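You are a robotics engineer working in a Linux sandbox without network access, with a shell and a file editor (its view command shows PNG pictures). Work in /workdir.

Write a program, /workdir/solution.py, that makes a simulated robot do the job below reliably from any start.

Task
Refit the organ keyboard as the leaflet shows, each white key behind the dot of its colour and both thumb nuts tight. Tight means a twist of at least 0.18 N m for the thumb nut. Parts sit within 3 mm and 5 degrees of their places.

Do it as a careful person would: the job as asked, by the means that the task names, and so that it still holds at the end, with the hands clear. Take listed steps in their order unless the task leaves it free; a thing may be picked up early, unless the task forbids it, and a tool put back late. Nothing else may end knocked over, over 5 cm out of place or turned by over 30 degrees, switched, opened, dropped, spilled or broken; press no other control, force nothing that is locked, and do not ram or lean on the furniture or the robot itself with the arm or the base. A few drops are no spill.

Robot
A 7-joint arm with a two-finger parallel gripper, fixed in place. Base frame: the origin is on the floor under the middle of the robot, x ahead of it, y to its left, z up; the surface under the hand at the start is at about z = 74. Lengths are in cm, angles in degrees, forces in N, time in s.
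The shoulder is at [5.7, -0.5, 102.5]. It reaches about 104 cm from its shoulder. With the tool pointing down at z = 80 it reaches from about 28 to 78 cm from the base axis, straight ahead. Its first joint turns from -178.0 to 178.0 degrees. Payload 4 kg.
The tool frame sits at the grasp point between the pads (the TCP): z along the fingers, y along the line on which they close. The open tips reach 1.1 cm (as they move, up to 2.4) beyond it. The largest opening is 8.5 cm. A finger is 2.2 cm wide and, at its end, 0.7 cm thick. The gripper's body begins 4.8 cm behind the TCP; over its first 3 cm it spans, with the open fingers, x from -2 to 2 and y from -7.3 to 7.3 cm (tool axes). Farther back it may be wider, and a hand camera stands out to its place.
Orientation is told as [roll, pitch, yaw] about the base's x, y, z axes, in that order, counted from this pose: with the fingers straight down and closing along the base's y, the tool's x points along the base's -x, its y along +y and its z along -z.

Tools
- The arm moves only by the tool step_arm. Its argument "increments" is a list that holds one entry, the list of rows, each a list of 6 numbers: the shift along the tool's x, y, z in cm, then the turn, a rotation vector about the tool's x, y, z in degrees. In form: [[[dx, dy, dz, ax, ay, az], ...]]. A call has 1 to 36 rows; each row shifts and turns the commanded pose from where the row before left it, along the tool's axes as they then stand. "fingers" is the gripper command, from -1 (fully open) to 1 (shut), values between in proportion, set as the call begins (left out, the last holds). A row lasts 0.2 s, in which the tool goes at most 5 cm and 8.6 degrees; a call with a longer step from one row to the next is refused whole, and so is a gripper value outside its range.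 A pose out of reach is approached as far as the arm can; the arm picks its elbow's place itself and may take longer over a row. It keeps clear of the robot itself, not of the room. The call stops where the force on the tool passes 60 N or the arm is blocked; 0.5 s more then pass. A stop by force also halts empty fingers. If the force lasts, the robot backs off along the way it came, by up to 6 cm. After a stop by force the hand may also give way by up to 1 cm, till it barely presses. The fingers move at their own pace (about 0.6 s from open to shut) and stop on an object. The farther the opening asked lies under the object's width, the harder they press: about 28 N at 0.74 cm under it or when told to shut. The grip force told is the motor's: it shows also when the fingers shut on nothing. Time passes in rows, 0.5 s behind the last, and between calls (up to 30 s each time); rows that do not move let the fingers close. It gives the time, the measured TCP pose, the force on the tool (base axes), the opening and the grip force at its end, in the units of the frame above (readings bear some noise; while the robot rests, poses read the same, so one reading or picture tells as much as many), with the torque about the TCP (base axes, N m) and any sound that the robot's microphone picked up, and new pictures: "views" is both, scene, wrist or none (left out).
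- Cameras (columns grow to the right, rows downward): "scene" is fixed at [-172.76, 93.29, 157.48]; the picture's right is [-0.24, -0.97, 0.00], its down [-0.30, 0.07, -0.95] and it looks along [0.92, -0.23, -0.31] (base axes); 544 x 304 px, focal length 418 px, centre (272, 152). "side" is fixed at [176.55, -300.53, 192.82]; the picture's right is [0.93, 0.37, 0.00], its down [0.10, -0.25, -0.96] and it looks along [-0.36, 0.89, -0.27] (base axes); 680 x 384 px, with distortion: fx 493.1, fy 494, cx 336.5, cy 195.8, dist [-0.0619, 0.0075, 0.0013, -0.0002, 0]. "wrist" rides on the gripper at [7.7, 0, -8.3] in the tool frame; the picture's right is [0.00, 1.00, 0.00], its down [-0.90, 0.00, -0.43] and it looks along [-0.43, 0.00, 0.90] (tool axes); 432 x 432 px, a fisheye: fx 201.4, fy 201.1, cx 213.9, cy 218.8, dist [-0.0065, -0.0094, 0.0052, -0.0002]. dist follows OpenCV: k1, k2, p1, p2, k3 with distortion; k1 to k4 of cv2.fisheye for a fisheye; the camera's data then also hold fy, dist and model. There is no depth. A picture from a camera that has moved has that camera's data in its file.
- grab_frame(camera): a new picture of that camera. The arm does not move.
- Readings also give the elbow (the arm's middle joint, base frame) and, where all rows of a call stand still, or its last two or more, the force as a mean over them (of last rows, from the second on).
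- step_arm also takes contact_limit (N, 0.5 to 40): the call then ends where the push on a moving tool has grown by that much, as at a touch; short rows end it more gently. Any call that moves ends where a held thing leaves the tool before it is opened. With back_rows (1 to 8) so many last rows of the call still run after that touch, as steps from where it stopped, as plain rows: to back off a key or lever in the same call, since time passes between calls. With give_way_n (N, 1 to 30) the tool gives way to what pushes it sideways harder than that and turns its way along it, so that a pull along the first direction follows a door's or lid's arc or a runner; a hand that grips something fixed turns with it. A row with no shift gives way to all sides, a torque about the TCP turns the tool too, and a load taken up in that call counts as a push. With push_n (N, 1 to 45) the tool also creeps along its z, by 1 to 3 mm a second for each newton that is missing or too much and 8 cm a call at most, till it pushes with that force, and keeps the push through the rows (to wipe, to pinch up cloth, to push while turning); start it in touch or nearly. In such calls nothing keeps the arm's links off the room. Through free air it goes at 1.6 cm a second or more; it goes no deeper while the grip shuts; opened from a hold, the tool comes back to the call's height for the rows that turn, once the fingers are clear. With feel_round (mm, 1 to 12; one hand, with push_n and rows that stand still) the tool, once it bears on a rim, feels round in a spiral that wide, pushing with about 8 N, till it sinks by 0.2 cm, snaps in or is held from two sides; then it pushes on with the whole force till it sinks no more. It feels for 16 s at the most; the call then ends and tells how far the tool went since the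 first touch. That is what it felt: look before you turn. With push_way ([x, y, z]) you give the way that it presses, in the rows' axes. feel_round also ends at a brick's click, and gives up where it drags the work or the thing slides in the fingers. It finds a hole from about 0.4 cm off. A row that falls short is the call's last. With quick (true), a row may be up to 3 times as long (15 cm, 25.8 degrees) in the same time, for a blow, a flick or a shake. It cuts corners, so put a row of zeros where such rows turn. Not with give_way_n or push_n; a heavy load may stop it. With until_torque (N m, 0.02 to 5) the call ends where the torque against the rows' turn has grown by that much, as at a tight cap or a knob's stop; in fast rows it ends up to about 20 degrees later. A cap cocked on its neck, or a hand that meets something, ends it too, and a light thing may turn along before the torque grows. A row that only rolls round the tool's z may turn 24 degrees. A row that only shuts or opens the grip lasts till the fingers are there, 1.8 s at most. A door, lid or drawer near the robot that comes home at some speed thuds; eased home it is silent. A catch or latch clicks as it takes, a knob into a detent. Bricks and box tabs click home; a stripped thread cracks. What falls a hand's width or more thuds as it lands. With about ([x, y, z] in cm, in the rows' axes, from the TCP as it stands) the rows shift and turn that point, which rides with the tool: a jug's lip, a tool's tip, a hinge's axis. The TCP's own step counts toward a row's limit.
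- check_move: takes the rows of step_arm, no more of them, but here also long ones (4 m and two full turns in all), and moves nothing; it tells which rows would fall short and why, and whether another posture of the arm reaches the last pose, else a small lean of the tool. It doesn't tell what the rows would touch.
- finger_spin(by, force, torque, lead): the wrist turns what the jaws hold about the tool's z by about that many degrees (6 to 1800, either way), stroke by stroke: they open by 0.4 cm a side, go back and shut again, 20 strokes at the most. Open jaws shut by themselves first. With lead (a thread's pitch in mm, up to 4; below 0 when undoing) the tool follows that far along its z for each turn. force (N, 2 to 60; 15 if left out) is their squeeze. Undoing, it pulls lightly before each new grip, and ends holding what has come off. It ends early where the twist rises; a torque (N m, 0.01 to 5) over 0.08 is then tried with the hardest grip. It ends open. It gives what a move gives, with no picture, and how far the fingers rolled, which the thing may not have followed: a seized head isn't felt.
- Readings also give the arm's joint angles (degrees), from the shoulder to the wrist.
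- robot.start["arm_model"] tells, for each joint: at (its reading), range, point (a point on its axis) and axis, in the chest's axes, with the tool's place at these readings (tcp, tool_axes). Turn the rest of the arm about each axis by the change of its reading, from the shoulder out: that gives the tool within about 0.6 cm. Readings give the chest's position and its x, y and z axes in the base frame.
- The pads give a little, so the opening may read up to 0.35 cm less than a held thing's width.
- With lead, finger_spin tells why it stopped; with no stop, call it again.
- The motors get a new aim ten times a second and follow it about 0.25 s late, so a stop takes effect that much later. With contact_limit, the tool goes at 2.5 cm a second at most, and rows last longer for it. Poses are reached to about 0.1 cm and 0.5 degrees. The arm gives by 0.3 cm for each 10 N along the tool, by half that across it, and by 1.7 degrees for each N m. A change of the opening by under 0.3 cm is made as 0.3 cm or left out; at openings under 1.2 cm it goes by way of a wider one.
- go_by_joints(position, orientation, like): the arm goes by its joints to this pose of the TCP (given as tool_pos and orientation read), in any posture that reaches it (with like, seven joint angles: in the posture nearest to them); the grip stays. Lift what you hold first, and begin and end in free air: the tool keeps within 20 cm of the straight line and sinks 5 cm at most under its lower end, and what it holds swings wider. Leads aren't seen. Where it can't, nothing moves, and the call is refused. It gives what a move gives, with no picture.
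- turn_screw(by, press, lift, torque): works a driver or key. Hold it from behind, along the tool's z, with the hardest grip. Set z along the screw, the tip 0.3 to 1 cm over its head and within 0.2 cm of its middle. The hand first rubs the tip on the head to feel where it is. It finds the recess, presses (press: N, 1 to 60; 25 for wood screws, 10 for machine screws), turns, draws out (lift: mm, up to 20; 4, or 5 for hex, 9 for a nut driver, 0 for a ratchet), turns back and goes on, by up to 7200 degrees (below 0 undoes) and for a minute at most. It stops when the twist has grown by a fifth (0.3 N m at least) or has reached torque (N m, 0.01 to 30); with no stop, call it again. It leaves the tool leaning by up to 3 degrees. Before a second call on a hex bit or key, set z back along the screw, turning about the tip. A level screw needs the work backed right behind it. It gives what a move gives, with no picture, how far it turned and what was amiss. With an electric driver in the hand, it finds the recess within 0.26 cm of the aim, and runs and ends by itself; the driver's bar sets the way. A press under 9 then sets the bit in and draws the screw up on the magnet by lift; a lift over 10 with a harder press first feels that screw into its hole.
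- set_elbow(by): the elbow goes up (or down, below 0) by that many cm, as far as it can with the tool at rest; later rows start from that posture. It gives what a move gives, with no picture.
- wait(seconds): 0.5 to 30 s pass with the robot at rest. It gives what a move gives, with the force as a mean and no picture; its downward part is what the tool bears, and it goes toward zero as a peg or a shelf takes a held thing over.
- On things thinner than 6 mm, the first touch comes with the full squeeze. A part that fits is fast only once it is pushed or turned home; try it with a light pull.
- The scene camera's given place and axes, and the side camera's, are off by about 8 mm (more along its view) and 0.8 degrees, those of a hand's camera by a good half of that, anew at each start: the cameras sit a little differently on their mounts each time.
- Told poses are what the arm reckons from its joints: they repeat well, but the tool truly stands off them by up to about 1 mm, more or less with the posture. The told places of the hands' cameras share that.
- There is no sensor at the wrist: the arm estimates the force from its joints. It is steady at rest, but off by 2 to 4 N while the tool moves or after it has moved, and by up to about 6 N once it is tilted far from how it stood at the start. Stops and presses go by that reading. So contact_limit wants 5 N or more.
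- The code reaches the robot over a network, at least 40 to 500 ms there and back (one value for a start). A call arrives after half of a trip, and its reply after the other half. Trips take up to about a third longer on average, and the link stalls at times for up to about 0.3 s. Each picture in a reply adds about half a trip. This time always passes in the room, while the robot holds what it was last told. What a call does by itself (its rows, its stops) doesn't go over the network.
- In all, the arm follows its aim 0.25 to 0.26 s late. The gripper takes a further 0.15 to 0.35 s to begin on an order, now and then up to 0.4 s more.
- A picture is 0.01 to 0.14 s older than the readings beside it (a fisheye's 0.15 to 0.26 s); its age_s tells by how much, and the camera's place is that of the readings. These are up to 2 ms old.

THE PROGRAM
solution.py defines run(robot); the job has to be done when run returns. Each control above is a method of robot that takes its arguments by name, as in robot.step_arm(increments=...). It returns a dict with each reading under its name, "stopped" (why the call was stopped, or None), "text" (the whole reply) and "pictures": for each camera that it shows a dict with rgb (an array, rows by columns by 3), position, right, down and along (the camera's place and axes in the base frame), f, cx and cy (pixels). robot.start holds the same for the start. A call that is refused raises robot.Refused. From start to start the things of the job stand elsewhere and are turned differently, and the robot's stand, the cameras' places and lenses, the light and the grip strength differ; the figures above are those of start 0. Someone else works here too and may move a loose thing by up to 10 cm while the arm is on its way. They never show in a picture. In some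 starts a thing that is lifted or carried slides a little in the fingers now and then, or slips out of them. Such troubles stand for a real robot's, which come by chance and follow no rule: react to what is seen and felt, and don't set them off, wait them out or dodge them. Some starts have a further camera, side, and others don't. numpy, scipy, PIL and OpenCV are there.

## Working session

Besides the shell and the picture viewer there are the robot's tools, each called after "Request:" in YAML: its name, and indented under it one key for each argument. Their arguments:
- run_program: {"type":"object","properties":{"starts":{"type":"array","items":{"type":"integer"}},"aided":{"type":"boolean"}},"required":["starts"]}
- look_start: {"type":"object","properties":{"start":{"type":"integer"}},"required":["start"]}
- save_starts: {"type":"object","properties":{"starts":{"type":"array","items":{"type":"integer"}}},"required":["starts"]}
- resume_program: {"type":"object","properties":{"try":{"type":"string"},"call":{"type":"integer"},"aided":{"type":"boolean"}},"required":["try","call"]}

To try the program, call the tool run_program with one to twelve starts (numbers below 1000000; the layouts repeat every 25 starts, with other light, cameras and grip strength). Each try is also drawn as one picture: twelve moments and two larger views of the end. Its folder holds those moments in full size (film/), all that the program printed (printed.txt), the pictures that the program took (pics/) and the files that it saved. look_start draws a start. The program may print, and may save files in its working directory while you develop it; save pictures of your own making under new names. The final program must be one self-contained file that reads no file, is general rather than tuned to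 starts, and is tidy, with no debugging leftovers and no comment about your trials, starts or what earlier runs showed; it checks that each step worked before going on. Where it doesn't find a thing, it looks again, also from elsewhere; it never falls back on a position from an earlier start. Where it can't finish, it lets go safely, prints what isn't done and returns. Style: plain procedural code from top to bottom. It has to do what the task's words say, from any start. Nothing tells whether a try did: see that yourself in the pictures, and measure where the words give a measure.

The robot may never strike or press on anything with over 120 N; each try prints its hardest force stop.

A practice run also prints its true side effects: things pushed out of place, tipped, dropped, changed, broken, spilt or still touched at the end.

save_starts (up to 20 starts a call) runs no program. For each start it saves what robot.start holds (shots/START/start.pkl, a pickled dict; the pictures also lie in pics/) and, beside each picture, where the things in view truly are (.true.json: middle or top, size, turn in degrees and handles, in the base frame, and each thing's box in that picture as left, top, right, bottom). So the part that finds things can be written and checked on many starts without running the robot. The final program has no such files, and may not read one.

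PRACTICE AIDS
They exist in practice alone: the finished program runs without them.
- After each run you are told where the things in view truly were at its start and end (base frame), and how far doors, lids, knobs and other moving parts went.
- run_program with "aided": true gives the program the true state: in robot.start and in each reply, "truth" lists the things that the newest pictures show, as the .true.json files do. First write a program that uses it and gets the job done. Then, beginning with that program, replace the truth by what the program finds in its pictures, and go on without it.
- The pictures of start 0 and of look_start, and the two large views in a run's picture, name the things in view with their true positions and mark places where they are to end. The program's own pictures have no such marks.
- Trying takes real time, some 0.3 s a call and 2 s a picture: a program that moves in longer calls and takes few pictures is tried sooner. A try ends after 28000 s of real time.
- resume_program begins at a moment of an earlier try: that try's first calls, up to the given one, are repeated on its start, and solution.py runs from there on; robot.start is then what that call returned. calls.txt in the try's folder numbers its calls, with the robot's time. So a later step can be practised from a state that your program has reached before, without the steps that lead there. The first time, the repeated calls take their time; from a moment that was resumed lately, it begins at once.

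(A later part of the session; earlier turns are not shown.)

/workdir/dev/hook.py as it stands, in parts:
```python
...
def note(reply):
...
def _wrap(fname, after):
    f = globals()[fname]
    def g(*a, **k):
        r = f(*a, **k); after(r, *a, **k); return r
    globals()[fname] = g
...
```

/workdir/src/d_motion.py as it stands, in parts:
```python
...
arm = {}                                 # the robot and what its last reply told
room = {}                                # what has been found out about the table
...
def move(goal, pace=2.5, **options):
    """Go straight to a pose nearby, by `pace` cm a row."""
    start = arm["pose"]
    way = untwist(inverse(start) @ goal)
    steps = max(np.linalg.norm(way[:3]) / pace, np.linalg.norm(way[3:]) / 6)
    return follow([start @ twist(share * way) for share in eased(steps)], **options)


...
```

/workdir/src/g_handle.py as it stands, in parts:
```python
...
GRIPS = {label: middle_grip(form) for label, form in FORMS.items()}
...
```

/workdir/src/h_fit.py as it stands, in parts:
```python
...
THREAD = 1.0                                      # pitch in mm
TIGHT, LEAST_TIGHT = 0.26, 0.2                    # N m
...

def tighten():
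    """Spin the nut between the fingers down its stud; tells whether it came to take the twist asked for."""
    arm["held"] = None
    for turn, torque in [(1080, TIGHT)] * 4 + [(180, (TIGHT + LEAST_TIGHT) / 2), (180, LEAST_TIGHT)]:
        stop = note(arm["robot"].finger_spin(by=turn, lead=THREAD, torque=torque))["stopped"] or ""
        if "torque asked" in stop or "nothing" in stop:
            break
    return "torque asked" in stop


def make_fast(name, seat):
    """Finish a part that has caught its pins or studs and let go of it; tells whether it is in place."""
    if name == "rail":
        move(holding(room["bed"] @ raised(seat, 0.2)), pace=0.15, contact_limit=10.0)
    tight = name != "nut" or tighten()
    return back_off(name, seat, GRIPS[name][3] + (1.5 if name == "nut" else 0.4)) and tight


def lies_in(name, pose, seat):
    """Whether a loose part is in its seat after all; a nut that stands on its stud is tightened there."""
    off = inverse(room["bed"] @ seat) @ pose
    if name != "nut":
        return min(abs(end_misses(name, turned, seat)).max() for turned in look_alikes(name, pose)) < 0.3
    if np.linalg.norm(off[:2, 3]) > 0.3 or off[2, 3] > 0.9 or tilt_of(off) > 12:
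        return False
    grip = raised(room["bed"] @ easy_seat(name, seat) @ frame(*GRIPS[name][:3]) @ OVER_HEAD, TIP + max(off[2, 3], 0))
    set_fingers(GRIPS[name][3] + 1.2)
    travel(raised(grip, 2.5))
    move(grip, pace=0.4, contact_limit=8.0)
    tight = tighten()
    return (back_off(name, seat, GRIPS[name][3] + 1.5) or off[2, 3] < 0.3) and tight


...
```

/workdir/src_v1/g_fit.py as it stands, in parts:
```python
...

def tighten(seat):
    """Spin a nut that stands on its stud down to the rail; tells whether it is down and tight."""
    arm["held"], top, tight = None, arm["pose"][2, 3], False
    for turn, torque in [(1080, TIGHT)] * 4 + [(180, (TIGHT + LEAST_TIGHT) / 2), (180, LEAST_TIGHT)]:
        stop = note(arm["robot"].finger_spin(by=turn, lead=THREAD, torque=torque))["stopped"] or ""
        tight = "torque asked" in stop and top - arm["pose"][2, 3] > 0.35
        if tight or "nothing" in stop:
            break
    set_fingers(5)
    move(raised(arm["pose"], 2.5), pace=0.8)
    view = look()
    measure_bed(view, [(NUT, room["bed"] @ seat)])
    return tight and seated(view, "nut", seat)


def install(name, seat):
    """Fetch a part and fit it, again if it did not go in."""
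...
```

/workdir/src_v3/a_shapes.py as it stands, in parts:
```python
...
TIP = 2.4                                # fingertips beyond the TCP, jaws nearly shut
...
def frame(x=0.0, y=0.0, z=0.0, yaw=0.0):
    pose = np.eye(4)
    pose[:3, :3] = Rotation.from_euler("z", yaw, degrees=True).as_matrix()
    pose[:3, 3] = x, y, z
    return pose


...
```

```bash
cd /workdir && cat src/g_handle.py
```

```text
# ---------------------------------------------------------------- picking up and putting down

REACH, HAND_LENGTH = 68.5, 31.0                   # with the tool down; from the wrist to the TCP
IN_HAND = (0.1, 1.0, 0.3, 4.0, 0.4, 0.6)          # how well a held part's pose is known before it is fitted


def middle_of(form):
    """The lowest and highest coordinates of those solids of a shape that cross its middle."""
    corners = corners_of({"solids": [s for s in form["solids"] if s["top"][:, 1].min() < 0 < s["top"][:, 1].max()]})
    return corners.min(0), corners.max(0)


def middle_grip(form):
    low, high = middle_of(form)
    return (low[0] + high[0]) / 2, -0.6 if high[1] > 2 else 0, low[2] + 0.25, high[0] - low[0]


# Where the fingertips hold a part, and its width there. Keys that go in beside a cheek or
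# another key's shank leave no room for a finger; they are held by their upper part.
GRIPS = {label: middle_grip(form) for label, form in FORMS.items()}
GRIPS.update({name: (shank_x(i), -0.3, 0.75 if i in (0, 3, 7) else 0.25, SHANKS[i]) for i, name in enumerate(COLOURS)})
GRIPS.update(black=(0, -0.7, 0.95, 1.1), rail=(0, 0, 0.25, 1.6), nut=(0, 0, 0.5, 2.6))


def usual_hold(label):
    """A part's pose in the tool frame when it is held as intended."""
    return inverse(frame(*GRIPS[label][:3]) @ OVER_HEAD @ frame(z=-tip_at(GRIPS[label][3])))


def between_pads(label, held):
    """The nearest pose in the tool frame that the flat pads allow: slid or tipped between them."""
    return usual_hold(label) @ twist(untwist(inverse(usual_hold(label)) @ held) * [0, 1, 1, 1, 0, 0])


def levelled(pose):
    return frame(*pose[:2, 3], room["table_z"], yaw_of(pose))


def lies_flat(pose):
    return pose[2, 3] - room["table_z"] < 0.45 and tilt_of(pose) < 8


def forget(pose):
    room["loose"] = [thing for thing in room["loose"] if np.linalg.norm(thing[1][:3, 3] - pose[:3, 3]) > 0.01]


def look_alikes(label, pose):
    """The poses in which a part would look the same."""
    turns = {"rail": (0, 180), "nut": range(0, 360, 15), "nut overturned": range(0, 360, 15)}.get(label, (0,))
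    return [pose @ frame(yaw=turn) for turn in turns]


def choose_grip(label, pose):
    """The part's pose, the fingertips' frame in it and the jaws' play, for a grip that leaves the fingers room.

    The usual grip comes first; then come less play, another place along the part and less depth.
    """
    x, y, z, width = GRIPS[label]
    things = [(FORMS[other], place) for other, place in known_parts()] + [(BED, room["bed"]), (PINS, room["bed"])]

    def cost(option):
        turned, shift, lift, play = option
        roll = abs(polar(turned @ OVER_HEAD)[3])
        return 0.3 * abs(shift) + 2 * lift + 0.4 * (play < 1) + abs(roll - 140) / 500 + 0.3 * (roll > 165)

    shifts = [shift for shift in range(-5, 6) if abs(shift) < 0.62 * HALF_SIZES[label][1]]
    options = [(turned, shift, lift, play) for turned in look_alikes(label, pose) for shift in shifts
               for lift in (0, 0.3, 0.6, 0.85) for play in (1.5, 0.7)]
    for turned, shift, lift, play in sorted(options, key=cost):
        grip = frame(x, y + shift, z + lift)
        above = apply(turned @ grip, [0, 0, 500])
        soles = [[side * (width + play) / 2 + side * out, along, up] for side in (-1, 1) for along in np.linspace(-1.2, 1.2, 9)
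                 for out, up in ((-0.1, -0.1), (0.3, -0.1), (0.75, -0.1), (1.1, 0.5), (1.45, 0.5), (2.5, 2.0))]
        soles = apply(turned @ grip, soles)
        if (blocked(FORMS[label], turned, above, apply(turned @ grip, [[0, 0, 0.3]])).all()
                and not any(blocked(form, place, above, soles).any() for form, place in things + [(FORMS[label], turned)])):
            return turned, grip @ OVER_HEAD, play
    return pose, frame(x, y, z) @ OVER_HEAD, 0.7


def grasp_pose(tips, width):
    """The tool's pose for fingertips at this pose; it leans where they lie beyond the reach of an upright hand."""
    tips = polar(tips)
    tips[4:] *= min(1, 25 / (np.linalg.norm(tips[4:]) + 1e-9))
    if tips[1] > 62:
        tips[3] = np.clip(tips[3], -172, 172)
    if tips[1] > REACH:
        tips[2] -= 0.3
        tips[4:] = 0, -np.degrees(np.arcsin(min((tips[1] - REACH) / HAND_LENGTH, 0.55)))
    soles = apply(from_polar(*tips), [[x, y * (width / 2 + 1.4), 0] for x in (-1.1, 1.1) for y in (-1, 1)])
    tips[2] += max(room["table_z"] + 0.15 - soles[:, 2].min(), 0)
    return from_polar(*tips) @ frame(z=-tip_at(width))


def still_held():
    """Whether the fingers are still kept apart by the part; if not, it is to be looked for round this place."""
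    if arm["held"] is not None and abs(arm["opening"] - arm["width"]) > 0.45:
        room["astray"][kind(arm["part"])] = arm["pose"] @ arm["held"]
        arm["held"] = None
    return arm["held"] is not None


def measure_held(view, first=False, low=False):
    """Bring the held part's pose in the tool frame up to date; tells whether it is upright and was made out.

    A black key or a nut shows too little of its height, which is taken from the grasp instead.
    Of a black key that is `low` over its slot, only the tail can be followed.
    """
    name, arm["held_seen"] = arm["part"], False
    if not still_held() or name != kind(name):
        return False
    form, spread = FORMS[name], IN_HAND
    slips = [(0, 0), (0.7, 0), (-0.7, 0), (0, 6), (0, -6), (1.6, 0), (-1.6, 0), (0, 14), (0, -14)]
    if name == "black":
        spread = (0.1, 1.0, 0.002, 4, 0.1, 0.3) if first else (0.002, 0.002 if low else 1.0, 0.002, 4, 0.01, 0.01)
        form, slips = BLACK_TAIL if low else BLACK, [slip for slip in slips if slip[0] == 0 or not low]
    if name == "nut":
        spread, slips = (0.1, 1.0, 0.002, 0.01, 0.01, 0.01), slips[:3]
    last = view["tool"] @ (between_pads(name, arm["held"]) if first else arm["held"])
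    best = fit([view], form, last, spread, (), (2, 1.5, 1.5)) if name == "black" and not first else (last, 0.0)
    for slide, tip in slips:
        if best[1] > 0.78:
            break
        pose, _ = fit([view], form, last @ twist([0, slide, 0, tip, 0, 0]), spread, (), (7, 5, 3))
        if first or name != "black":
            pose = view["tool"] @ between_pads(name, inverse(view["tool"]) @ pose)
        best = max(best, fit([view], form, pose, spread, (), (3, 2, 1.5, 1.5)), key=lambda f: f[1])
    if best[1] > 0.5:
        arm.update(held=inverse(view["tool"]) @ best[0], held_seen=True)
    return arm["held_seen"]


def well_held():
    """Whether the part sits in the fingers closely enough to what was intended to be fitted."""
    if arm["held"] is None or not arm["held_seen"]:
        return False
    name = arm["part"]
    _, slide, rise, tip = untwist(inverse(usual_hold(name)) @ arm["held"])[:4]
    sag = 0.5 if GRIPS[name][2] < 0.3 else 0.25
    return abs(slide) < (0.2 if name == "nut" else 1.2) and -sag < rise < 0.25 and abs(tip) < 6


def holding(pose):
    """The tool's pose that brings the held part to this pose."""
    return pose @ inverse(arm["held"])


def close_look(label, pose):
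    """The pose of a part right under the hand, or None if it does not lie there as listed.

    A part that proves to lie the other way round is listed anew.
    """
    view, others = look(), [] if lies_flat(pose) else [(keyboard(), room["bed"])]
    rival = {"black": "black", "nut": "nut overturned", "nut overturned": "nut"}.get(label)
    spread = (1.0, 1.0, 0.02, 0.06, 0.06, 0.01 if rival and kind(label) == "nut" else 6.0)
    seen, share = pose, 0.0
    for nudge in ((0, 0), (0.5, 0), (-0.5, 0), (0, 0.6), (0, -0.6)):
        if share < 0.75:
            again = fit([view], FORMS[label], pose @ frame(*nudge), spread, others, (6, 4, 3, 2, 1.5))
            seen, share = max((seen, share), again, key=lambda f: f[1])
    if rival:
        turned, better = fit([view], FORMS[rival], seen @ frame(yaw=180), spread, others, (6, 4, 3, 2, 1.5))
        if better > max(share + 0.03, 0.6):
            del room["astray"][kind(label)]
            room["loose"].append((rival, turned, 2.0))
            return None
    return seen if share > (0.6 if label == kind(label) and not others else 0.45) else None


def grasp(label, pose, grip, width, play):
    """Close the fingers on a part and lift it a little; tells whether it came."""
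    room["astray"][kind(label)] = pose
    set_fingers(width + play)
    if not travel(raised(grasp_pose(pose @ grip, width), 7)):
        return False
    straighten_arm()
    for _ in range(3):
        move(raised(grasp_pose(pose @ grip, width), 2.8), contact_limit=8.0)
        seen = close_look(label, pose)
        if seen is None:
            return False
        shift, pose = np.linalg.norm(seen[:2, 3] - pose[:2, 3]), frame(z=pose[2, 3] - seen[2, 3]) @ seen
        if shift < 0.4:
            break
    goal = grasp_pose(pose @ grip, width)
    move(goal @ frame(z=-2.0))
    move(goal, pace=0.4, contact_limit=8.0)
    if arm["pose"][2, 3] < goal[2, 3] + 0.3:
        set_fingers(0)
        if abs(arm["opening"] - width) < 0.45:
            del room["astray"][kind(label)]
            arm.update(held=inverse(arm["pose"]) @ pose, part=label, width=width)
        else:
            set_fingers(width + play)
    move(raised(arm["pose"], 3.0), pace=1.0)
    return still_held()


def pick_up(label, pose):
    """Take a listed part into the fingers and see how it sits there; tells whether it came."""
    forget(pose)
    pose, grip, play = choose_grip(label, levelled(pose) if label == kind(label) and lies_flat(pose) else pose)
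    if grasp(label, pose, grip, GRIPS[label][3], play):
        measure_held(look(), first=True)
    return still_held()


def free_spot(lean=0.0):
    """The best free place nearby on which to lay the held part.

    With `lean`, the hand must have the reach and the room to lean by that angle about the part's length.
    """
    label, (bearing, _, _, roll) = arm["part"], polar(arm["pose"])[:4]
    b, d, r = np.reshape(np.meshgrid(polar(room["bed"])[0] + np.arange(-60, 61, 2), np.arange(40, 67, 2), np.arange(-165, 166, 15)), (3, -1))
    turn = r + yaw_of(arm["pose"] @ arm["held"]) - bearing - roll
    points = np.vstack([spine(label), [[x, y, 0] for x in (-2.2, 2.2) for y in (-1.5, 1)]])
    on_table, allowed = len(points), d < 62
    if lean:
        cos, sin = np.cos(np.radians(lean)), np.sin(np.radians(lean))
        points = np.vstack([points, [[np.sign(lean) * back, y, (back * cos - 4) / abs(sin)] for back in range(0, 31, 3) for y in (-4, 0, 4)]])
        pointing = abs(wrap(turn + 180 * (lean > 0)))
        allowed = (pointing < 80) & ((d > 53) | (pointing > 45))
    b, d, r, turn = (values[allowed] for values in (b, d, r, turn))
    spots = np.array([frame(*ARM_AXIS, room["table_z"], way[0]) @ frame(way[1], 0, 0, way[2]) for way in zip(b, d, turn)])
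    points = np.einsum("nij,kj->nki", spots[:, :3, :3], points) + spots[:, None, :3, 3]
    gaps = room["margin"][squares(points[:, :on_table])].min(1) - 3
    for thing in room["loose"] + [("bed", room["bed"])]:
        over = points[..., 2] - apply(thing[1], corners_of(FORMS[thing[0]]))[:, 2].max()
        gaps = np.minimum(gaps, (gap_to(thing, points) + np.maximum(over, 0)).min(1))
    return spots[np.argmax(np.minimum(gaps, 2) + 0.1 * np.minimum(gaps, 6) - abs(b - bearing) / 80 - abs(r - roll) / 400)]


def carry_to(spot):
    """Bring the held part over a spot on the table; tells whether it is still in the fingers."""
    for _ in range(3):
        if not still_held() or travel(holding(raised(spot, OVER_TABLE))):
            break
    return still_held()


def lay_down(goal):
    """Lower the tool from over this pose till the held part or the hand touches the table, and open the fingers."""
    move(raised(goal, 1.0), contact_limit=8.0)
    move(raised(goal, -0.3), pace=0.2, contact_limit=6.0)
    room["astray"][kind(arm["part"])] = arm["pose"] @ arm["held"]
    arm["held"] = None
    set_fingers(arm["width"] + 1.2)


def put_down():
    """Lay the held part on a free spot, to take it anew."""
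    label, spot = arm["part"], free_spot()
    seen = carry_to(spot) and measure_held(look())
    if still_held():
        lay_down(holding(spot))
        move(arm["pose"] @ frame(z=-4.0))
        if seen:
            room["loose"].append((label, levelled(room["astray"].pop(label)), 2.0))


def can_turn(label, pose):
    """Whether a part that has rolled over lies flat, with the room for the grip that turns it."""
    others = [thing for thing in room["loose"] if thing[1] is not pose] + [("bed", room["bed"])]
    return lies_flat(pose) and min(gap_to(thing, apply(pose, spine(label))).min() for thing in others) > 1.3


def turn_over(label, pose):
    """Turn a part by a quarter about its length, towards upright.

    The hand can lean far only with the jaws closing along that axis, which a nut and a black
    key's raised part allow. Other parts are leant by their top till they fall over.
    """
    forget(pose)
    side, name = 1 if "right" in label else -1, kind(label)
    jaws = frame(yaw=90 + 90 * side) @ TOOL_DOWN
    pose = min(look_alikes(label, pose), key=lambda turned: abs(abs(polar(turned @ jaws)[3]) - 60))
    level = inverse(pose) @ levelled(pose)
    if name == "nut":
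        grip, width, angle = level @ twist([*((-0.85, 0, 0.7) if "left" in label else (-0.3, 0, 0.4)), 0, -12, 0]) @ jaws, 2.6, 82
    elif label.startswith("black facing"):
        grip, width, angle = level @ frame(1.3 * side, -3.0, 0.2) @ jaws, 6.85, 70
    else:
        grip, width, angle = frame(*GRIPS[label][:2], middle_of(FORMS[label])[1][2] - 0.6) @ OVER_HEAD, GRIPS[label][3], 55
    if not grasp(label, pose, grip, width, 1.4):
        return
    spot = free_spot(-side * angle)
    if carry_to(spot):
        straighten_arm()
        goal = holding(spot @ twist([0, 0, 0, 0, -side * angle, 0]))
        corners = np.vstack([apply(goal @ arm["held"], corners_of(FORMS[label])), apply(goal, corners_of(hand_shape(width))) + [0, 0, 0.3]])
        goal, upright = raised(goal, room["table_z"] - corners[:, 2].min()), raised(arm["pose"], 5)
        move(raised(goal, 3.0), contact_limit=15.0)
        if still_held():
            lay_down(goal)
            move(frame(*(-3.5 * goal[:2, 2]), 2.5 if angle > 60 else 0.1) @ arm["pose"], pace=0.8, contact_limit=15.0)
        move(upright)
```

```bash
cd /workdir && cat src/e_survey.py src/f_stray.py; ls runs; cat dev/ev.sh dev/build.sh
```

```text
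# ---------------------------------------------------------------- getting to know the table

OVER_HEAD = frame(yaw=90) @ TOOL_DOWN             # jaws across a part, the camera over its front
MAP_HALF = 110
ON_PLACE = (0.5, 0.5, 0.04, 0.1, 0.1, 1.5)        # how well the bed's pose is known before it is fitted


def table_beyond(view, bearing, side):
    """Whether the table goes on to this side of a bearing."""
    maps = table_map(view, room["table_z"])
    x, y = np.moveaxis(maps["places"] - ARM_AXIS, -1, 0)
    beyond = (side * (np.degrees(np.arctan2(y, x)) - bearing) > 8) & (np.hypot(x, y) < 75)
    return (maps["table"] & beyond).sum() * CELL ** 2 > 150


def sweep(distance, roll):
    """Pictures of the whole table from high above."""
    views, first = [], polar(arm["pose"])[0]
    set_fingers(8.5)
    for side in (1, -1):
        for bearing in np.arange(first + 9 * side, 130 * side, 18 * side):
            travel(from_polar(bearing, distance, room["table_z"] + 24, roll), 24)
            views.append(look())
            if not table_beyond(views[-1], bearing + 0.11 * roll, side):
                break
    return views


def list_parts(views):
    """Make the list of the loose parts anew, each from the view that shows it best."""
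    found = []
    for view in views:
        found += [thing for thing in parts_in(view, room["table_z"]) if room["margin"][squares(thing[1][:3, 3])] > 0
                  and not blocked(keyboard(), room["bed"], view["camera"][:3, 3], thing[1][:3, 3] + [0, 0, 1])]
    room["loose"] = []
    for name, pose, merit in sorted(found, key=lambda thing: -thing[2]):
        clash = any(gap_to(other, pose[:3, 3]) < 0.6 for other in room["loose"] + [("bed", room["bed"])])
        twin = name not in ("black", "nut") and any(other[0] == name for other in room["loose"])
        if not clash and not twin:
            room["loose"].append((name, pose, merit))


def set_lane():
    """The line along the table through the bed, from the way the parts are spread out."""
    places = np.array([thing[1][:2, 3] for thing in room["loose"]] + [room["bed"][:2, 3]])
    outward = np.linalg.svd(places - places.mean(0))[2][-1] if len(places) > 8 else unit(places[-1] - ARM_AXIS)
    outward *= np.sign(outward @ (places[-1] - ARM_AXIS))
    room["lane"] = outward, outward @ places[-1]


def map_table(views):
    """Map, in squares of 1 cm, how far each place lies from the table's rim and from anything big on it."""
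    free = np.zeros((2 * MAP_HALF + 1,) * 2, np.uint8)
    for view in views:
        maps = table_map(view, room["table_z"])
        free[squares(maps["places"][maps["table"]])] = 1
    room["margin"] = cv2.distanceTransform(cv2.morphologyEx(free, cv2.MORPH_CLOSE, np.ones((5, 5))), cv2.DIST_L2, 5)


def squares(points):
    return tuple(np.clip(np.round(points[..., k]).astype(int), -MAP_HALF, MAP_HALF) + MAP_HALF for k in (0, 1))


def is_fitted(seat):
    return any(np.allclose(seat, place) for _, place in room["fitted"])


def fitted_parts():
    return [(FORMS[name], room["bed"] @ seat) for name, seat in room["fitted"]]


def keyboard():
    """The bed with the parts fitted so far, whose dots stand in for the edges that they hide."""
    parts = [placed(FORMS[name], seat) for name, seat in room["fitted"]]
    return shape(BED["solids"] + [s for part in parts for s in part["solids"]], BED["edges"],
                 *[spots(part) for part, (name, _) in zip(parts, room["fitted"]) if name in COLOURS])


def measure_bed(view, held=()):
    """Bring the bed's pose up to date from a view; tells whether it was found where it had been."""
    start = frame(*room["bed"][:2, 3], room["table_z"], yaw_of(room["bed"]))
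    pose, share = fit([view], keyboard(), start, ON_PLACE, held)
    room["bed_seen"] = share > 0.5
    if room["bed_seen"]:
        room["bed"] = pose
    return room["bed_seen"]


def find_bed():
    """Look for the bed over its last place, if there is one, and then all over the table."""
    for attempt in range(3):
        if room["bed"] is not None and attempt == 0:
            bearing, distance = polar(room["bed"])[:2]
            travel(from_polar(bearing - 4, min(distance, 55), room["table_z"] + 24, 90), 24)
            views = [look()]
        else:
            views = sweep(45 + 3 * attempt, 90 if attempt != 1 else -90)
        beds = [bed for view in views for bed in beds_in(view, room["table_z"], keyboard())]
        if beds:
            room.update(bed=max(beds, key=lambda bed: bed[1])[0], bed_seen=True)
            return views
    raise Trouble("the key bed was not found")


def touch_bed():
    """Measure the table's height by a light touch of the fingertips on the floor of the bed."""
    set_fingers(0)
    spot = room["bed"] @ frame(0, 2.1, BASE_Z + TIP)
    spot = from_polar(*polar(spot)[:3], polar(arm["pose"])[3])
    travel(raised(spot, 6), 9)
    move(raised(spot, 1.0), contact_limit=6.0)
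    touched = not move(raised(spot, -1.5), pace=0.15, contact_limit=6.0) and np.linalg.norm(arm["pose"][:3, 3] - spot[:3, 3]) < 1.3
    if touched:
        room["table_z"] = look()["tool"][2, 3] - TIP - BASE_Z
    move(raised(spot, 7))
    set_fingers(8.5)
    return touched


def calibrate():
    """Find how the camera truly sits on the hand, from views of the bed; tells whether they agreed."""
    sights = []
    for sideways, height, roll in ((0, 16, 130), (7, 12, 90), (-7, 12, 140), (0, 12, 20), (-7, 12, -90), (7, 12, -140)):
        bearing, distance = polar(room["bed"])[:2]
        if not travel(from_polar(bearing + np.degrees(sideways / distance), distance, room["table_z"] + height, roll), 12):
            continue
        view = look()
        pose, _ = fit([view], BED, room["bed"], (1, 1, 1, 1, 1, 2), (), (12, 9, 6, 4, 3))
        pose, share = fit([view], BED, pose, (1, 1, 1, 1, 1, 2))
        if share > 0.6:
            sights.append((view["told"], inverse(view["camera"]) @ pose))
            room["bed"] = frame(*pose[:2, 3], room["table_z"], yaw_of(pose))
    if len(sights) < 5:
        return False

    def misses(guess):
        bed = frame(guess[6], guess[7], room["table_z"], guess[8])
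        return np.concatenate([untwist(inverse(bed) @ told @ twist(guess[:6]) @ seen) / [1, 1, 1, 5, 5, 3] for told, seen in sights])

    def solve():
        best = least_squares(misses, np.r_[np.zeros(6), room["bed"][:2, 3], yaw_of(room["bed"])])
        if abs(best.fun).max() > 0.2 or np.linalg.norm(best.x[:3]) > 2.5:
            return False
        arm["correction"] = twist(best.x[:6])
        room["bed"] = frame(best.x[6], best.x[7], room["table_z"], best.x[8])
        return True

    return solve() and touch_bed() and solve()


def survey():
    """Find the bed, calibrate the camera on it and list the loose parts."""
    unwind_arm()
    views = find_bed()
    for _ in range(4):
        if calibrate():
            for view in views:
                view["camera"] = view["told"] @ arm["correction"]
            map_table(views)
            list_parts(views)
            set_lane()
            return
        unwind_arm()
        find_bed()
    raise Trouble("the hand camera could not be calibrated")
# ---------------------------------------------------------------- finding a part that has slipped or been moved

ANYHOW = (1.0, 1.0, 1.0, 8.0, 12.0, 6.0)          # how well such a part's pose is known before it is fitted
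LOOKS = dict(dict.fromkeys(COLOURS, ("white", 1.2, 17.9, 0.8)), rail=("white", 1.3, 24.8, 0.7),
             black=("black", 1.1, 13.2, 1.0), nut=("brass", 1.8, 1.8, 0.9))     # colour, width, length, margin


def known_parts():
    return [(name, room["bed"] @ seat) for name, seat in room["fitted"]] + [thing[:2] for thing in room["loose"]]


def odd_patches(views, name, centre):
    """Poses of patches round a place that have a part's colour and size and that no known part accounts for."""
    colour, *size = LOOKS[name]
    alike = [(FORMS[label], pose) for label, pose in known_parts() if LOOKS[kind(label)][0] == colour]
    found = []
    for height in (1.2, 2.5, 3.8, 5.1):
        places = grid(centre, 27, room["table_z"] + height)
        own, around, count = np.zeros((3,) + places.shape[:2])
        for view in views:
            maps = colour_maps(view, places)
            if colour in maps:
                known = covered(alike, view, places)
                own += maps[colour] * np.where(known, 0.38, 1)
                around += maps["seen"] * np.maximum(1 - maps[colour], known)
                count += maps["seen"]
        maps = {"places": places[..., :2], "seen": count > 0, colour: own / np.maximum(count, 1), "table": around / np.maximum(count, 1)}
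        found += [(score, frame(x, y, room["table_z"] + height - 1.2, yaw)) for x, y, yaw, score in patches(maps, colour, *size, 3)]
    return [pose for _, pose in sorted(found, key=lambda patch: -patch[0])[:6]]


def core(label):
    """Points well inside a part, along its length."""
    lines = []
    for s in FORMS[label]["solids"]:
        low, high = (extreme(np.vstack([s["bottom"], s["top"]]), 0) for extreme in (np.min, np.max))
        lines.append([[(low[0] + high[0]) / 2, y, (low[2] + high[2]) / 2] for y in np.arange(low[1] + 0.4, high[1] - 0.2, 0.6)] or [(low + high) / 2])
    return np.vstack(lines)


def fit_stray(views, label, start, others=()):
    """Fit a part that may lie anyhow; its merit also falls as the views show less of it, or show it in a wrong colour."""
    pose, _ = fit(views, FORMS[label], start, np.array(ANYHOW), (), (7, 5, 3))
    pose, share = fit(views, FORMS[label], pose, np.array(ANYHOW) / 2, others, (3, 2, 1.5))
    points = apply(pose, core(label))
    shown = np.array([in_picture(view, project(view, points)) & ~blocked(view["hand"], view["tool"], view["camera"][:3, 3], points)
                      for view in views])
    red, green, blue = np.array([colours_at(view, project(view, points)) for view in views])[shown].T + 4
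    wrong = {"black": (red > 1.8 * blue) | (green > 170), "nut": green ** 2 < 1.1 * red * blue}.get(kind(label), red > 2 * blue)
    return label, pose, share * min(0.2 + shown.mean(), 1) * min(1.2 - wrong.sum() / max(len(wrong), 1), 1)


def plausible(views, label, pose):
    """Whether a part can lie like this: on the table or on something, inside nothing, a white key with the right dot."""
    things, points = known_parts() + [("bed", room["bed"])], apply(pose, core(label))
    buried = np.any([blocked(FORMS[other], place, apply(pose, [0, 0, 0]) + [0, 0, 500], points + [0, 0, 0.15]) for other, place in things], 0)
    lowest = apply(pose, corners_of(FORMS[label]))[:, 2].min() - room["table_z"]
    propped = min(gap_to(thing, points).min() for thing in things) < 1.5 or room["margin"][squares(points)].min() < 1
    if label in COLOURS and min(dot_misses(view, pose)[COLOURS.index(label)] for view in views) > 0.8:
        return False
    if buried.mean() > (0.4 if label == "nut" else 0.08):
        return False
    return -0.4 < lowest < (5.5 if propped else 0.4) and tilt_of(pose) < (55 if propped or label == "nut" else 12)


def stray_in(views, name, near):
    """The part of this kind that lies round a place in any way, as (label, pose, merit), or None."""
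    starts = [(name, raised(near, dz)) for dz in (0, 0.7)]
    seats = {"black": BLACK_SEATS, "nut": NUT_SEATS}.get(name, [])
    starts += [(name, room["bed"] @ raised(seat, 0.6)) for seat in seats if not is_fitted(seat)]
    for patch in odd_patches(views, name, near[:3, 3]):
        for label in [label for label in FORMS if kind(label) == name]:
            turns = {"nut facing left": range(0, 360, 45)}.get(label, (0,) if name in ("nut", "rail") else (0, 180))
            starts += [(label, patch @ frame(yaw=turn) @ frame(-GRIPS[label][0])) for turn in turns]
    rough = [fit_stray(views, *start) for start in starts]
    rough.sort(key=lambda thing: -thing[2] - 0.3 * plausible(views, *thing[:2]))
    nudges = [frame()] + [twist(way * np.array(six)) for way in (-1, 1) for six in ([0, 0.9, 0, 0, 0, 0], [0, 0, 0.6, 0, 0, 0], [-0.4, 0, 0, 0, 30, 0])]
    close = [fit_stray(views, label, pose @ nudge, [(keyboard(), room["bed"])]) for label, pose, _ in rough[:5] for nudge in nudges]
    close = [thing for thing in close if thing[2] > 0.55 and plausible(views, *thing[:2])]
    return max(close, key=lambda thing: thing[2], default=None)


def find_stray(name, near):
    """Look from three sides for a part round a place, and put it at the head of the list of loose parts."""
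    set_fingers(8.5)
    bearing, distance = in_lane(np.r_[polar(near)[:2], 0, 0, 0, 0], 10)[:2]
    views = []
    for roll in np.array([140, 20, -100]) * (1 if arm["joints"][6] > 0 else -1):
        travel(from_polar(bearing, np.clip(distance, 36, 62), room["table_z"] + 15, roll), 15)
        views.append(look())
    found = stray_in(views, name, near)
    if found:
        room["loose"].append((*found[:2], 2.0))


def whereabouts(name):
    """The label and pose of a loose part of this kind; the table is searched again if none is listed."""
    def listed():
        return [thing for thing in room["loose"] if kind(thing[0]) == name]

    if name in room["astray"]:
        find_stray(name, room["astray"].pop(name))
    outward, _ = room["lane"]
    for distance, roll, aside in ((50, -90, 6), (42, 90, -6)):
        if not listed():
            list_parts(sweep(min(distance, polar(room["bed"])[1]), roll))
        for along in (0, 20, 40, -20, -40):
            if not listed():
                find_stray(name, frame(*(along * outward[::-1] * [-1, 1] + aside * outward)) @ room["bed"])
    if not listed():
        raise Trouble(f"no loose {name} part was found")
    return max(listed(), key=lambda thing: thing[2])[:2]
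002_start1
004_start0
005_start20
006_start20
007_start20
008_start10
008_start18
008_start19
008_start2
009_start2
010_start2
011_start2
012_start2
013_start2
014_start2
015_start2
016_start2
017_start2
018_start2
019_start2
020_start2
021_start3
021_start4
021_start5
021_start6
022_start2
023_start11
023_start7
023_start8
023_start9
024_start9
025_start12
025_start13
025_start14
025_start15
026_start12
027_start16
027_start17
027_start21
027_start22
027_start23
027_start24
028_start24
029_start21
#!/bin/bash
# ev.sh RUN : unusual events
awk '/^  #/{match($0,/#[0-9]+/);c=substr($0,RSTART,RLENGTH); if(match($0,/ P[0-9]+ /))p=substr($0,RSTART+1,RLENGTH-2); if($0~/left the tool/)print c,"LEFT"; if($0~/passed 60|blocked/)print c,$0} /^>> /{print c,p,$0}' /workdir/runs/$1/trace.txt | grep -vE '>> (ends|bed True|held .* True|PARTS|CAL True|PICK .* True|LOWER .* True|SEATED .* True|SEATED .* 0.00|INSPECT \[\]|GRIP [a-z]* \[0. 0. 0.\] 1.5|TIGHT True|held .*(facing|overturned|LOST))' | sed 's/near \[[^]]*\]//; s/np.float64//; s/array//; s/>> //; s/  */ /g; s/in bed frame//' | awk '/INSTALLED/{if(n)print "   -> " $NF; n=0; next}{n=1;print}' | cut -c1-130
#!/bin/bash
# build.sh final | dev [extra.py]
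cd /workdir
python3 - "$@" <<'P'
import sys,glob
parts=[open(f).read().strip('\n') for f in sorted(glob.glob('src/[a-z]_*.py'))]
s='\n\n\n'.join(parts)+'\n'
if sys.argv[1]!='final':
    for f in sys.argv[2:]: s+='\n\n'+open(f).read()
    import os,pickle,base64
    if os.environ.get('R'):
        run,call=os.environ['R'].split(':');sn=pickle.load(open(f'runs/{run}/snaps.pkl','rb'))
        s+='\nRESUME=%r\nRESUME_CALL=%s\n'%(base64.b64encode(sn[min(int(call)+1,len(sn)-1)]).decode(),call)
        import zlib,numpy as np
        s+='RESUME_MARGIN=%r\n'%base64.b64encode(zlib.compress(np.uint8(np.minimum(np.load(f'runs/{run}/margin.npy'),12)*4).tobytes())).decode()
    s+=open('dev/hook.py').read()
compile(s,'s','exec');open('solution.py','w').write(s)
P
```

```bash
cd /workdir && for r in 029_start21 027_start16 027_start17 027_start22 027_start23; do echo == $r; grep -n -A1 "finger_spin" runs/$r/trace.txt | cut -c1-260 | grep -v '^--' | head -24; done; cat dev/hook.py | head -70
```

```text
== 029_start21
== 027_start16
== 027_start17
== 027_start22
== 027_start23


# ======== development hook
import pickle as _pk, time as _tm, traceback as _tb, sys as _sys
np.set_printoptions(suppress=True, precision=2, linewidth=200)
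_log = []; _snaps = []; _n = [0]; _truth = {}; _out = open('trace.txt', 'w', buffering=1)
_note = note
def note(reply):
    r = _note(reply)
    chain = [f.name for f in _tb.extract_stack()[:-1] if f.name in globals() and f.name not in ('run', '_run', 'step', 'follow', 'note')]
    extra = [l for l in reply['text'].split('\n') if l.split(':')[0] not in reply and 'joints allow' not in l]
    pic = (reply.get('pictures') or {}).get('wrist')
    if pic is not None:
        _log.append(dict(call=_n[0], tag='/'.join(chain), opening=arm['opening'], correction=arm['correction'].copy(), table_z=room['table_z'],
                         pic={k: (cv2.imencode('.png', v)[1] if k == 'rgb' else v) for k, v in pic.items()}, fits=[], truth=reply.get('truth')))
    if reply.get('truth'): _truth['now'] = reply['truth']
    print(f"  #{_n[0]} t={reply['clock']:.0f} {'/'.join(chain)}{' P%d' % (len(_log) - 1) if pic is not None else ''} p={arm['pose'][:3, 3]} pol={polar(arm['pose'])[[0,1,3,4,5]].round(0)} w={arm['opening']:.2f} F={arm['force']} j3,7={arm['joints'][2]:.0f},{arm['joints'][6]:.0f}",
          (reply['stopped'] or '')[:70], extra if extra and _n[0] else '', file=_out)
    _snaps.append(_pk.dumps(({k: v for k, v in room.items() if k != 'margin'}, {k: arm.get(k) for k in ('correction', 'held', 'part', 'width', 'held_seen')})))
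    if pic is not None: _log[-1]['snap'] = _snaps[-1]
    _n[0] += 1
    return r
def dbg(*a): print('>>', *a, file=_out)
_run = run
def run(robot):
    t = _tm.process_time()
    try:
        _run(robot)
    except Exception:
        print(_tb.format_exc())
    finally:
        print('cpu', _tm.process_time() - t)
        _pk.dump(_log, open('log.pkl', 'wb')); _pk.dump(_snaps, open('snaps.pkl', 'wb')); np.save('margin.npy', room.get('margin', 0))
def _wrap(fname, after):
    f = globals()[fname]
    def g(*a, **k):
        r = f(*a, **k); after(r, *a, **k); return r
    globals()[fname] = g
def _name(form): return ([k for k, v in FORMS.items() if v is form] + ['top'])[0]
_last = {}
def _fit(r, views, form, *a, **k):
    _last['fit'] = r
    if views[0] is arm.get('view') and _log and _tb.extract_stack()[-3].name not in ('settle', 'white_at', 'fit_stray'):
        n = _name(form); _log[-1]['fits'] = [f for f in _log[-1]['fits'] if f[0] != n or n in ('black', 'nut') and np.linalg.norm(f[1][:3, 3] - r[0][:3, 3]) > 2] + [(n, r[0])]
_wrap('fit', _fit)
_wrap('measure_held', lambda r, v, *a, **k: dbg('held', arm['part'], 'LOST' if arm['held'] is None else untwist(inverse(usual_hold(arm['part'])) @ arm['held']), r, 'share %.2f' % _last['fit'][1]))
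_wrap('measure_bed', lambda r, *a: dbg('bed', r, untwist(_last['fit'][0]), 'share %.2f' % _last['fit'][1]))
_wrap('end_misses', lambda r, n, *a: abs(r).max() < 3 and dbg('ends', n, r.ravel()))
_wrap('seated', lambda r, v, n, s: dbg('SEATED', n, r, 'share %.2f' % _last['fit'][1]))
def _stray(r, views, n, near):
    dbg('STRAY', n, 'near', near[:3, 3], r and (r[0], r[1][:3, 3].round(2), round(yaw_of(r[1]), 1), 'tilt %.0f share %.2f' % (tilt_of(r[1]), r[2])))
    for e in _log[-len(views):]:
        e['stray'] = (n, near); e['fits'] = [r[:2]] if r else []
_wrap('stray_in', _stray)
_wrap('choose_grip', lambda r, l, p: dbg('GRIP', l, r[1][:3, 3] - GRIPS[l][:3], r[2]))
_wrap('close_look', lambda r, l, p: r is None and dbg('NOT THERE', l, 'share %.2f' % _last['fit'][1]))
_wrap('turn_over', lambda r, l, p: dbg('TURNED', l))
_wrap('tighten', lambda r: dbg('TIGHT', r))
_wrap('install', lambda r, n, s: dbg('INSTALLED', n))
_wrap('inspect', lambda r, s: dbg('INSPECT', [n for n, _ in r]))
_wrap('calibrate', lambda r: dbg('CAL', r, untwist(arm['correction']), room['table_z'], untwist(room['bed'])))
_wrap('list_parts', lambda r, v: dbg('PARTS', [(n, *np.round([*p[:2, 3], yaw_of(p), m], 1).tolist()) for n, p, m in room['loose']]))
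_wrap('pick_up', lambda r, n, p: dbg('PICK', n, r))
_wrap('put_down', lambda r: dbg('PUT'))
_wrap('lower_in', lambda r, n, s: dbg('LOWER', n, r))
if 'INJECT' in globals():
    _rng = []; _budget = [None]; _pick0 = pick_up; _follow0 = follow; _done = {}
    def pick_up(label, pose):
        if not _rng: _rng.append(np.random.default_rng(int(abs(arm['joints'][0]) * 1000) + SEED))
        r = _pick0(label, pose); k = len(room['fitted'])
```

```bash
cd /workdir && for r in 029_start21 027_start16 027_start17 027_start22 027_start23 023_start7 023_start9 023_start11; do echo == $r; grep -B0 "tighten" runs/$r/trace.txt | sed 's/do_stage\/install\///; s/pol=[^]]*]//' | cut -c1-230 | head -12; done
```

```text
== 029_start21
  #693 t=1740 make_fast/tighten p=[58.32 15.45 82.25]  w=3.84 F=[-2.3  0.9 -1.5] j3,7=39,-135  
  #694 t=1813 make_fast/tighten p=[58.3  15.36 82.2 ]  w=3.80 F=[-0.5  0.4  0.6] j3,7=44,-161  
  #695 t=1840 make_fast/tighten p=[58.29 15.41 82.23]  w=3.72 F=[-1.3  0.  -0.6] j3,7=36,-133 the twist at the wrist rose to the torque asked for 
--
  #841 t=2298 make_fast/tighten p=[60.19 -6.8  82.2 ]  w=3.60 F=[ 0.   0.3 -1.5] j3,7=53,-167  
  #842 t=2370 make_fast/tighten p=[60.21 -6.81 82.37]  w=3.60 F=[-0.9  0.5 -1.2] j3,7=52,-169  
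  #843 t=2415 make_fast/tighten p=[60.08 -6.75 82.65]  w=0.00 F=[-1.8  0.7 -0.7] j3,7=7,-17 the grip shut on nothing 
--
  #871 t=2512 lies_in/tighten p=[60.02 -6.76 81.67]  w=3.72 F=[ 0.2 -0.9 -0.8] j3,7=18,-56 the twist at the wrist rose to the torque asked for 
== 027_start16
  #471 t=988 make_fast/tighten p=[42.55  5.68 81.92]  w=3.84 F=[-1.2 -2.4 -0.4] j3,7=58,-172  
  #472 t=1060 make_fast/tighten p=[42.63  5.69 81.64]  w=3.80 F=[-0.1 -2.   0.1] j3,7=60,-172  
  #473 t=1113 make_fast/tighten p=[42.76  5.6  81.57]  w=3.80 F=[-0.5 -3.1  2.4] j3,7=22,-60 the twist at the wrist rose to the torque asked for 
--
  #526 t=1270 make_fast/tighten p=[64.76  4.64 82.22]  w=3.80 F=[-0.6 -1.5 -0.9] j3,7=43,-163  
  #527 t=1344 make_fast/tighten p=[64.79  4.66 82.06]  w=3.61 F=[-1.  -1.8 -0.1] j3,7=43,-163  
  #528 t=1398 make_fast/tighten p=[64.86  4.64 82.03]  w=3.61 F=[-0.1 -2.4 -0.4] j3,7=16,-63 the twist at the wrist rose to the torque asked for 
== 027_start17
  #488 t=1084 make_fast/tighten p=[57.4  19.89 81.88]  w=3.76 F=[-2.5 -0.3  0. ] j3,7=33,-138  
  #489 t=1144 make_fast/tighten p=[57.39 19.86 81.76]  w=3.76 F=[-1.6 -0.6 -0.8] j3,7=41,-162  
  #490 t=1193 make_fast/tighten p=[57.24 19.98 81.78]  w=3.76 F=[-1.8  0.8  1.2] j3,7=4,-37 the twist at the wrist rose to the torque asked for 
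--
  #526 t=1328 make_fast/tighten p=[56.72 -2.37 82.1 ]  w=3.76 F=[-3.  -0.8 -0.2] j3,7=52,-163  
  #527 t=1400 make_fast/tighten p=[56.75 -2.39 81.94]  w=3.76 F=[-3.  -1.2 -0.8] j3,7=51,-164  
  #528 t=1453 make_fast/tighten p=[56.87 -2.29 81.98]  w=3.64 F=[-2.1 -0.4  0.1] j3,7=31,-92 the twist at the wrist rose to the torque asked for 
== 027_start22
  #472 t=1103 make_fast/tighten p=[58.08 12.17 81.93]  w=3.72 F=[ 0.1  0.4 -0.6] j3,7=39,-132  
  #473 t=1163 make_fast/tighten p=[58.06 12.28 81.82]  w=3.65 F=[-0.8  0.3 -0.7] j3,7=48,-169  
  #474 t=1213 make_fast/tighten p=[58.16 12.08 81.81]  w=3.65 F=[ 1.1  0.2 -0.1] j3,7=8,-37 the twist at the wrist rose to the torque asked for 
--
  #508 t=1349 make_fast/tighten p=[63.06 -9.41 81.73]  w=3.80 F=[ 1.2  1.2 -0.5] j3,7=48,-165  
  #509 t=1409 make_fast/tighten p=[63.04 -9.39 81.4 ]  w=3.72 F=[-0.5 -1.1  1.6] j3,7=47,-165  
  #510 t=1476 make_fast/tighten p=[63.05 -9.35 81.24]  w=3.72 F=[-0.1 -0.7 -1.1] j3,7=25,-82 the twist at the wrist rose to the torque asked for 
== 027_start23
  #487 t=1215 make_fast/tighten p=[54.21 37.3  81.97]  w=3.60 F=[ 0.7 -1.7 -0.6] j3,7=36,-166  
  #488 t=1287 make_fast/tighten p=[54.28 37.31 81.84]  w=3.60 F=[-0.8  0.3 -0.7] j3,7=36,-166  
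  #489 t=1334 make_fast/tighten p=[54.22 37.17 81.79]  w=3.60 F=[ 0.  -1.1 -0.7] j3,7=4,-46 the twist at the wrist rose to the torque asked for 
--
  #522 t=1482 make_fast/tighten p=[37.55 22.61 81.95]  w=3.60 F=[ 0.2  0.1 -1.1] j3,7=52,-172  
  #523 t=1555 make_fast/tighten p=[37.59 22.62 81.83]  w=3.60 F=[ 0.8 -0.6 -0.8] j3,7=54,-172  
  #524 t=1593 make_fast/tighten p=[37.43 22.56 81.72]  w=3.65 F=[-0.2  0.3 -1. ] j3,7=3,-33 the twist at the wrist rose to the torque asked for 
== 023_start7
  #496 t=1042 make_fast/tighten p=[34.24 47.16 82.05]  w=3.78 F=[-0.1 -0.5 -0.2] j3,7=28,-142  
  #497 t=1102 make_fast/tighten p=[34.21 47.16 81.82]  w=3.59 F=[-0.8 -0.5  0.5] j3,7=36,-167  
  #498 t=1151 make_fast/tighten p=[34.24 47.25 81.69]  w=3.59 F=[ 0.  -1.2 -0.5] j3,7=-5,-34 the twist at the wrist rose to the torque asked for 
--
  #533 t=1282 make_fast/tighten p=[49.52 31.09 82.02]  w=3.59 F=[ 0.8 -1.9  0.7] j3,7=46,-170  
  #534 t=1356 make_fast/tighten p=[49.52 31.1  81.87]  w=3.59 F=[ 0.2 -0.8  0. ] j3,7=44,-171  
  #535 t=1409 make_fast/tighten p=[49.58 31.08 81.82]  w=3.59 F=[ 0.5 -0.7  1.3] j3,7=23,-99 the twist at the wrist rose to the torque asked for 
== 023_start9
  #482 t=1005 make_fast/tighten p=[56.65  6.79 82.12]  w=3.71 F=[ 0.6 -0.3  0.4] j3,7=38,-134  
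  #483 t=1065 make_fast/tighten p=[56.78  6.91 82.01]  w=3.64 F=[ 0.1 -0.9 -1.3] j3,7=48,-166  
  #484 t=1114 make_fast/tighten p=[56.65  6.82 82.04]  w=3.64 F=[ 0.7 -0.3 -0.4] j3,7=8,-34 the twist at the wrist rose to the torque asked for 
--
  #518 t=1240 make_fast/tighten p=[ 58.32 -15.27  82.41]  w=3.88 F=[1.1 2.1 0.9] j3,7=48,-169  
  #519 t=1312 make_fast/tighten p=[ 58.41 -15.37  82.34]  w=3.88 F=[ 0.4 -0.3  1.7] j3,7=51,-168  
  #520 t=1366 make_fast/tighten p=[ 58.27 -15.3   82.29]  w=3.91 F=[0.5 0.8 0. ] j3,7=36,-112 the twist at the wrist rose to the torque asked for 
== 023_start11
  #539 t=1336 make_fast/tighten p=[63.82 10.75 82.13]  w=3.75 F=[-0.4 -3.4 -1.1] j3,7=38,-139  
  #540 t=1409 make_fast/tighten p=[63.83 10.72 81.94]  w=3.75 F=[ 0.5 -1.6 -1.1] j3,7=42,-166  
  #541 t=1463 make_fast/tighten p=[63.94 10.79 81.82]  w=3.65 F=[ 0.5 -1.1 -0.1] j3,7=27,-110 the twist at the wrist rose to the torque asked for 
--
  #576 t=1605 make_fast/tighten p=[ 66.08 -11.23  82.14]  w=3.89 F=[ 1.1  0.  -0.2] j3,7=40,-158  
  #577 t=1678 make_fast/tighten p=[ 66.13 -11.22  81.94]  w=3.83 F=[ 1.  -0.6 -0.9] j3,7=42,-158  
  #578 t=1739 make_fast/tighten p=[ 66.19 -11.23  81.66]  w=3.75 F=[ 0.8  0.4 -0.8] j3,7=32,-117 the twist at the wrist rose to the torque asked for 
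```

```bash
cd /workdir && python3 - <<'P'
p='src/h_fit.py'; s=open(p).read()
old=s[s.index('def tighten():'):s.index('def make_fast')]
new='''def tighten(seat):
    """Spin the nut between the fingers down its stud; tells whether it came to take the twist asked for.

    Between the runs of strokes, the open fingers are set back round the nut.
    """
    arm["held"] = None
    place = np.r_[arm["pose"][:2, 3], (room["bed"] @ seat)[2, 3] + GRIPS["nut"][2] + TIP + 0.1]
    for turn, torque in [(1080, TIGHT)] * 4 + [(180, (TIGHT + LEAST_TIGHT) / 2), (180, LEAST_TIGHT)]:
        stop = note(arm["robot"].finger_spin(by=turn, lead=THREAD, torque=torque))["stopped"] or ""
        if "torque asked" in stop or "nothing" in stop:
            break
        move(frame(*(place - arm["pose"][:3, 3])) @ arm["pose"], pace=0.3, contact_limit=8.0)
    return "torque asked" in stop


'''
s=s.replace(old,new).replace('or tighten()','or tighten(seat)').replace('tight = tighten()','tight = tighten(seat)')
open(p,'w').write(s)
p='dev/hook.py'; s=open(p).read()
s=s.replace("_wrap('tighten', lambda r: dbg","_wrap('tighten', lambda r, s: dbg")
open(p,'w').write(s)
P
grep -n "tighten" src/*.py dev/hook.py | cut -c1-140; cat dev/inj.py; sed -n 66,100p dev/hook.py; grep -n "NUT_SEATS\|RAIL_SEAT" src/a_shapes.py
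```

```text
src/h_fit.py:97:def tighten(seat):
src/h_fit.py:116:    tight = name != "nut" or tighten(seat)
src/h_fit.py:121:    """Whether a loose part is in its seat after all; a nut that stands on its stud is tightened there."""
src/h_fit.py:131:    tight = tighten(seat)
dev/hook.py:58:_wrap('tighten', lambda r, s: dbg('TIGHT', r))
INJECT = dict(white=0.6, black=0.7, rail=0.8, nut=0.8); SEED = 1
if 'INJECT' in globals():
    _rng = []; _budget = [None]; _pick0 = pick_up; _follow0 = follow; _done = {}
    def pick_up(label, pose):
        if not _rng: _rng.append(np.random.default_rng(int(abs(arm['joints'][0]) * 1000) + SEED))
        r = _pick0(label, pose); k = len(room['fitted'])
        _budget[0] = int(_rng[0].uniform(4, 85)) if r and _done.get(k, 0) < (2 if kind(label) in ('nut', 'rail') else 1) and _rng[0].random() < INJECT.get(kind(label), INJECT['white']) else None
        return r
    def follow(poses, **o):
        if arm['held'] is None: _budget[0] = None
        if _budget[0] is None or o.get('contact_limit') == 8.0: return _follow0(poses, **o)
        if _budget[0] >= len(poses):
            _budget[0] -= len(poses); return _follow0(poses, **o)
        k, _budget[0] = _budget[0], None; n = len(room['fitted']); _done[n] = _done.get(n, 0) + 1
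        if k: _follow0(poses[:k], **o)
        dbg('INJECT', arm['part'], 'in bed frame', untwist(inverse(room['bed']) @ arm['pose'] @ arm['held']).round(1))
        _follow0(poses[k:k + 4], fingers=1 - 2 * (arm['width'] + 0.5) / 8.5)
        set_fingers(arm['width'] + 0.9)
        return False
if 'RESUME' in globals():
    import base64 as _b64, zlib as _zl
    _n[0] = RESUME_CALL; _snaps += [None] * RESUME_CALL
    def survey():
        r, a = _pk.loads(_b64.b64decode(RESUME)); room.update(r); arm.update(a)
        room['fitted'] = [(n, [s for st in STAGES for _, s in st if np.allclose(s, p)][0]) for n, p in room['fitted']]
        room['margin'] = np.frombuffer(_zl.decompress(_b64.b64decode(RESUME_MARGIN)), np.uint8).reshape(221, 221) / 4; look()
284:RAIL_SEAT = frame(0, PIN_Y, CHEEK_Z, 90)
285:NUT_SEATS = [frame(side * STUD_X, PIN_Y, CHEEK_Z + RAIL_HEIGHT) for side in (-1, 1)]
```

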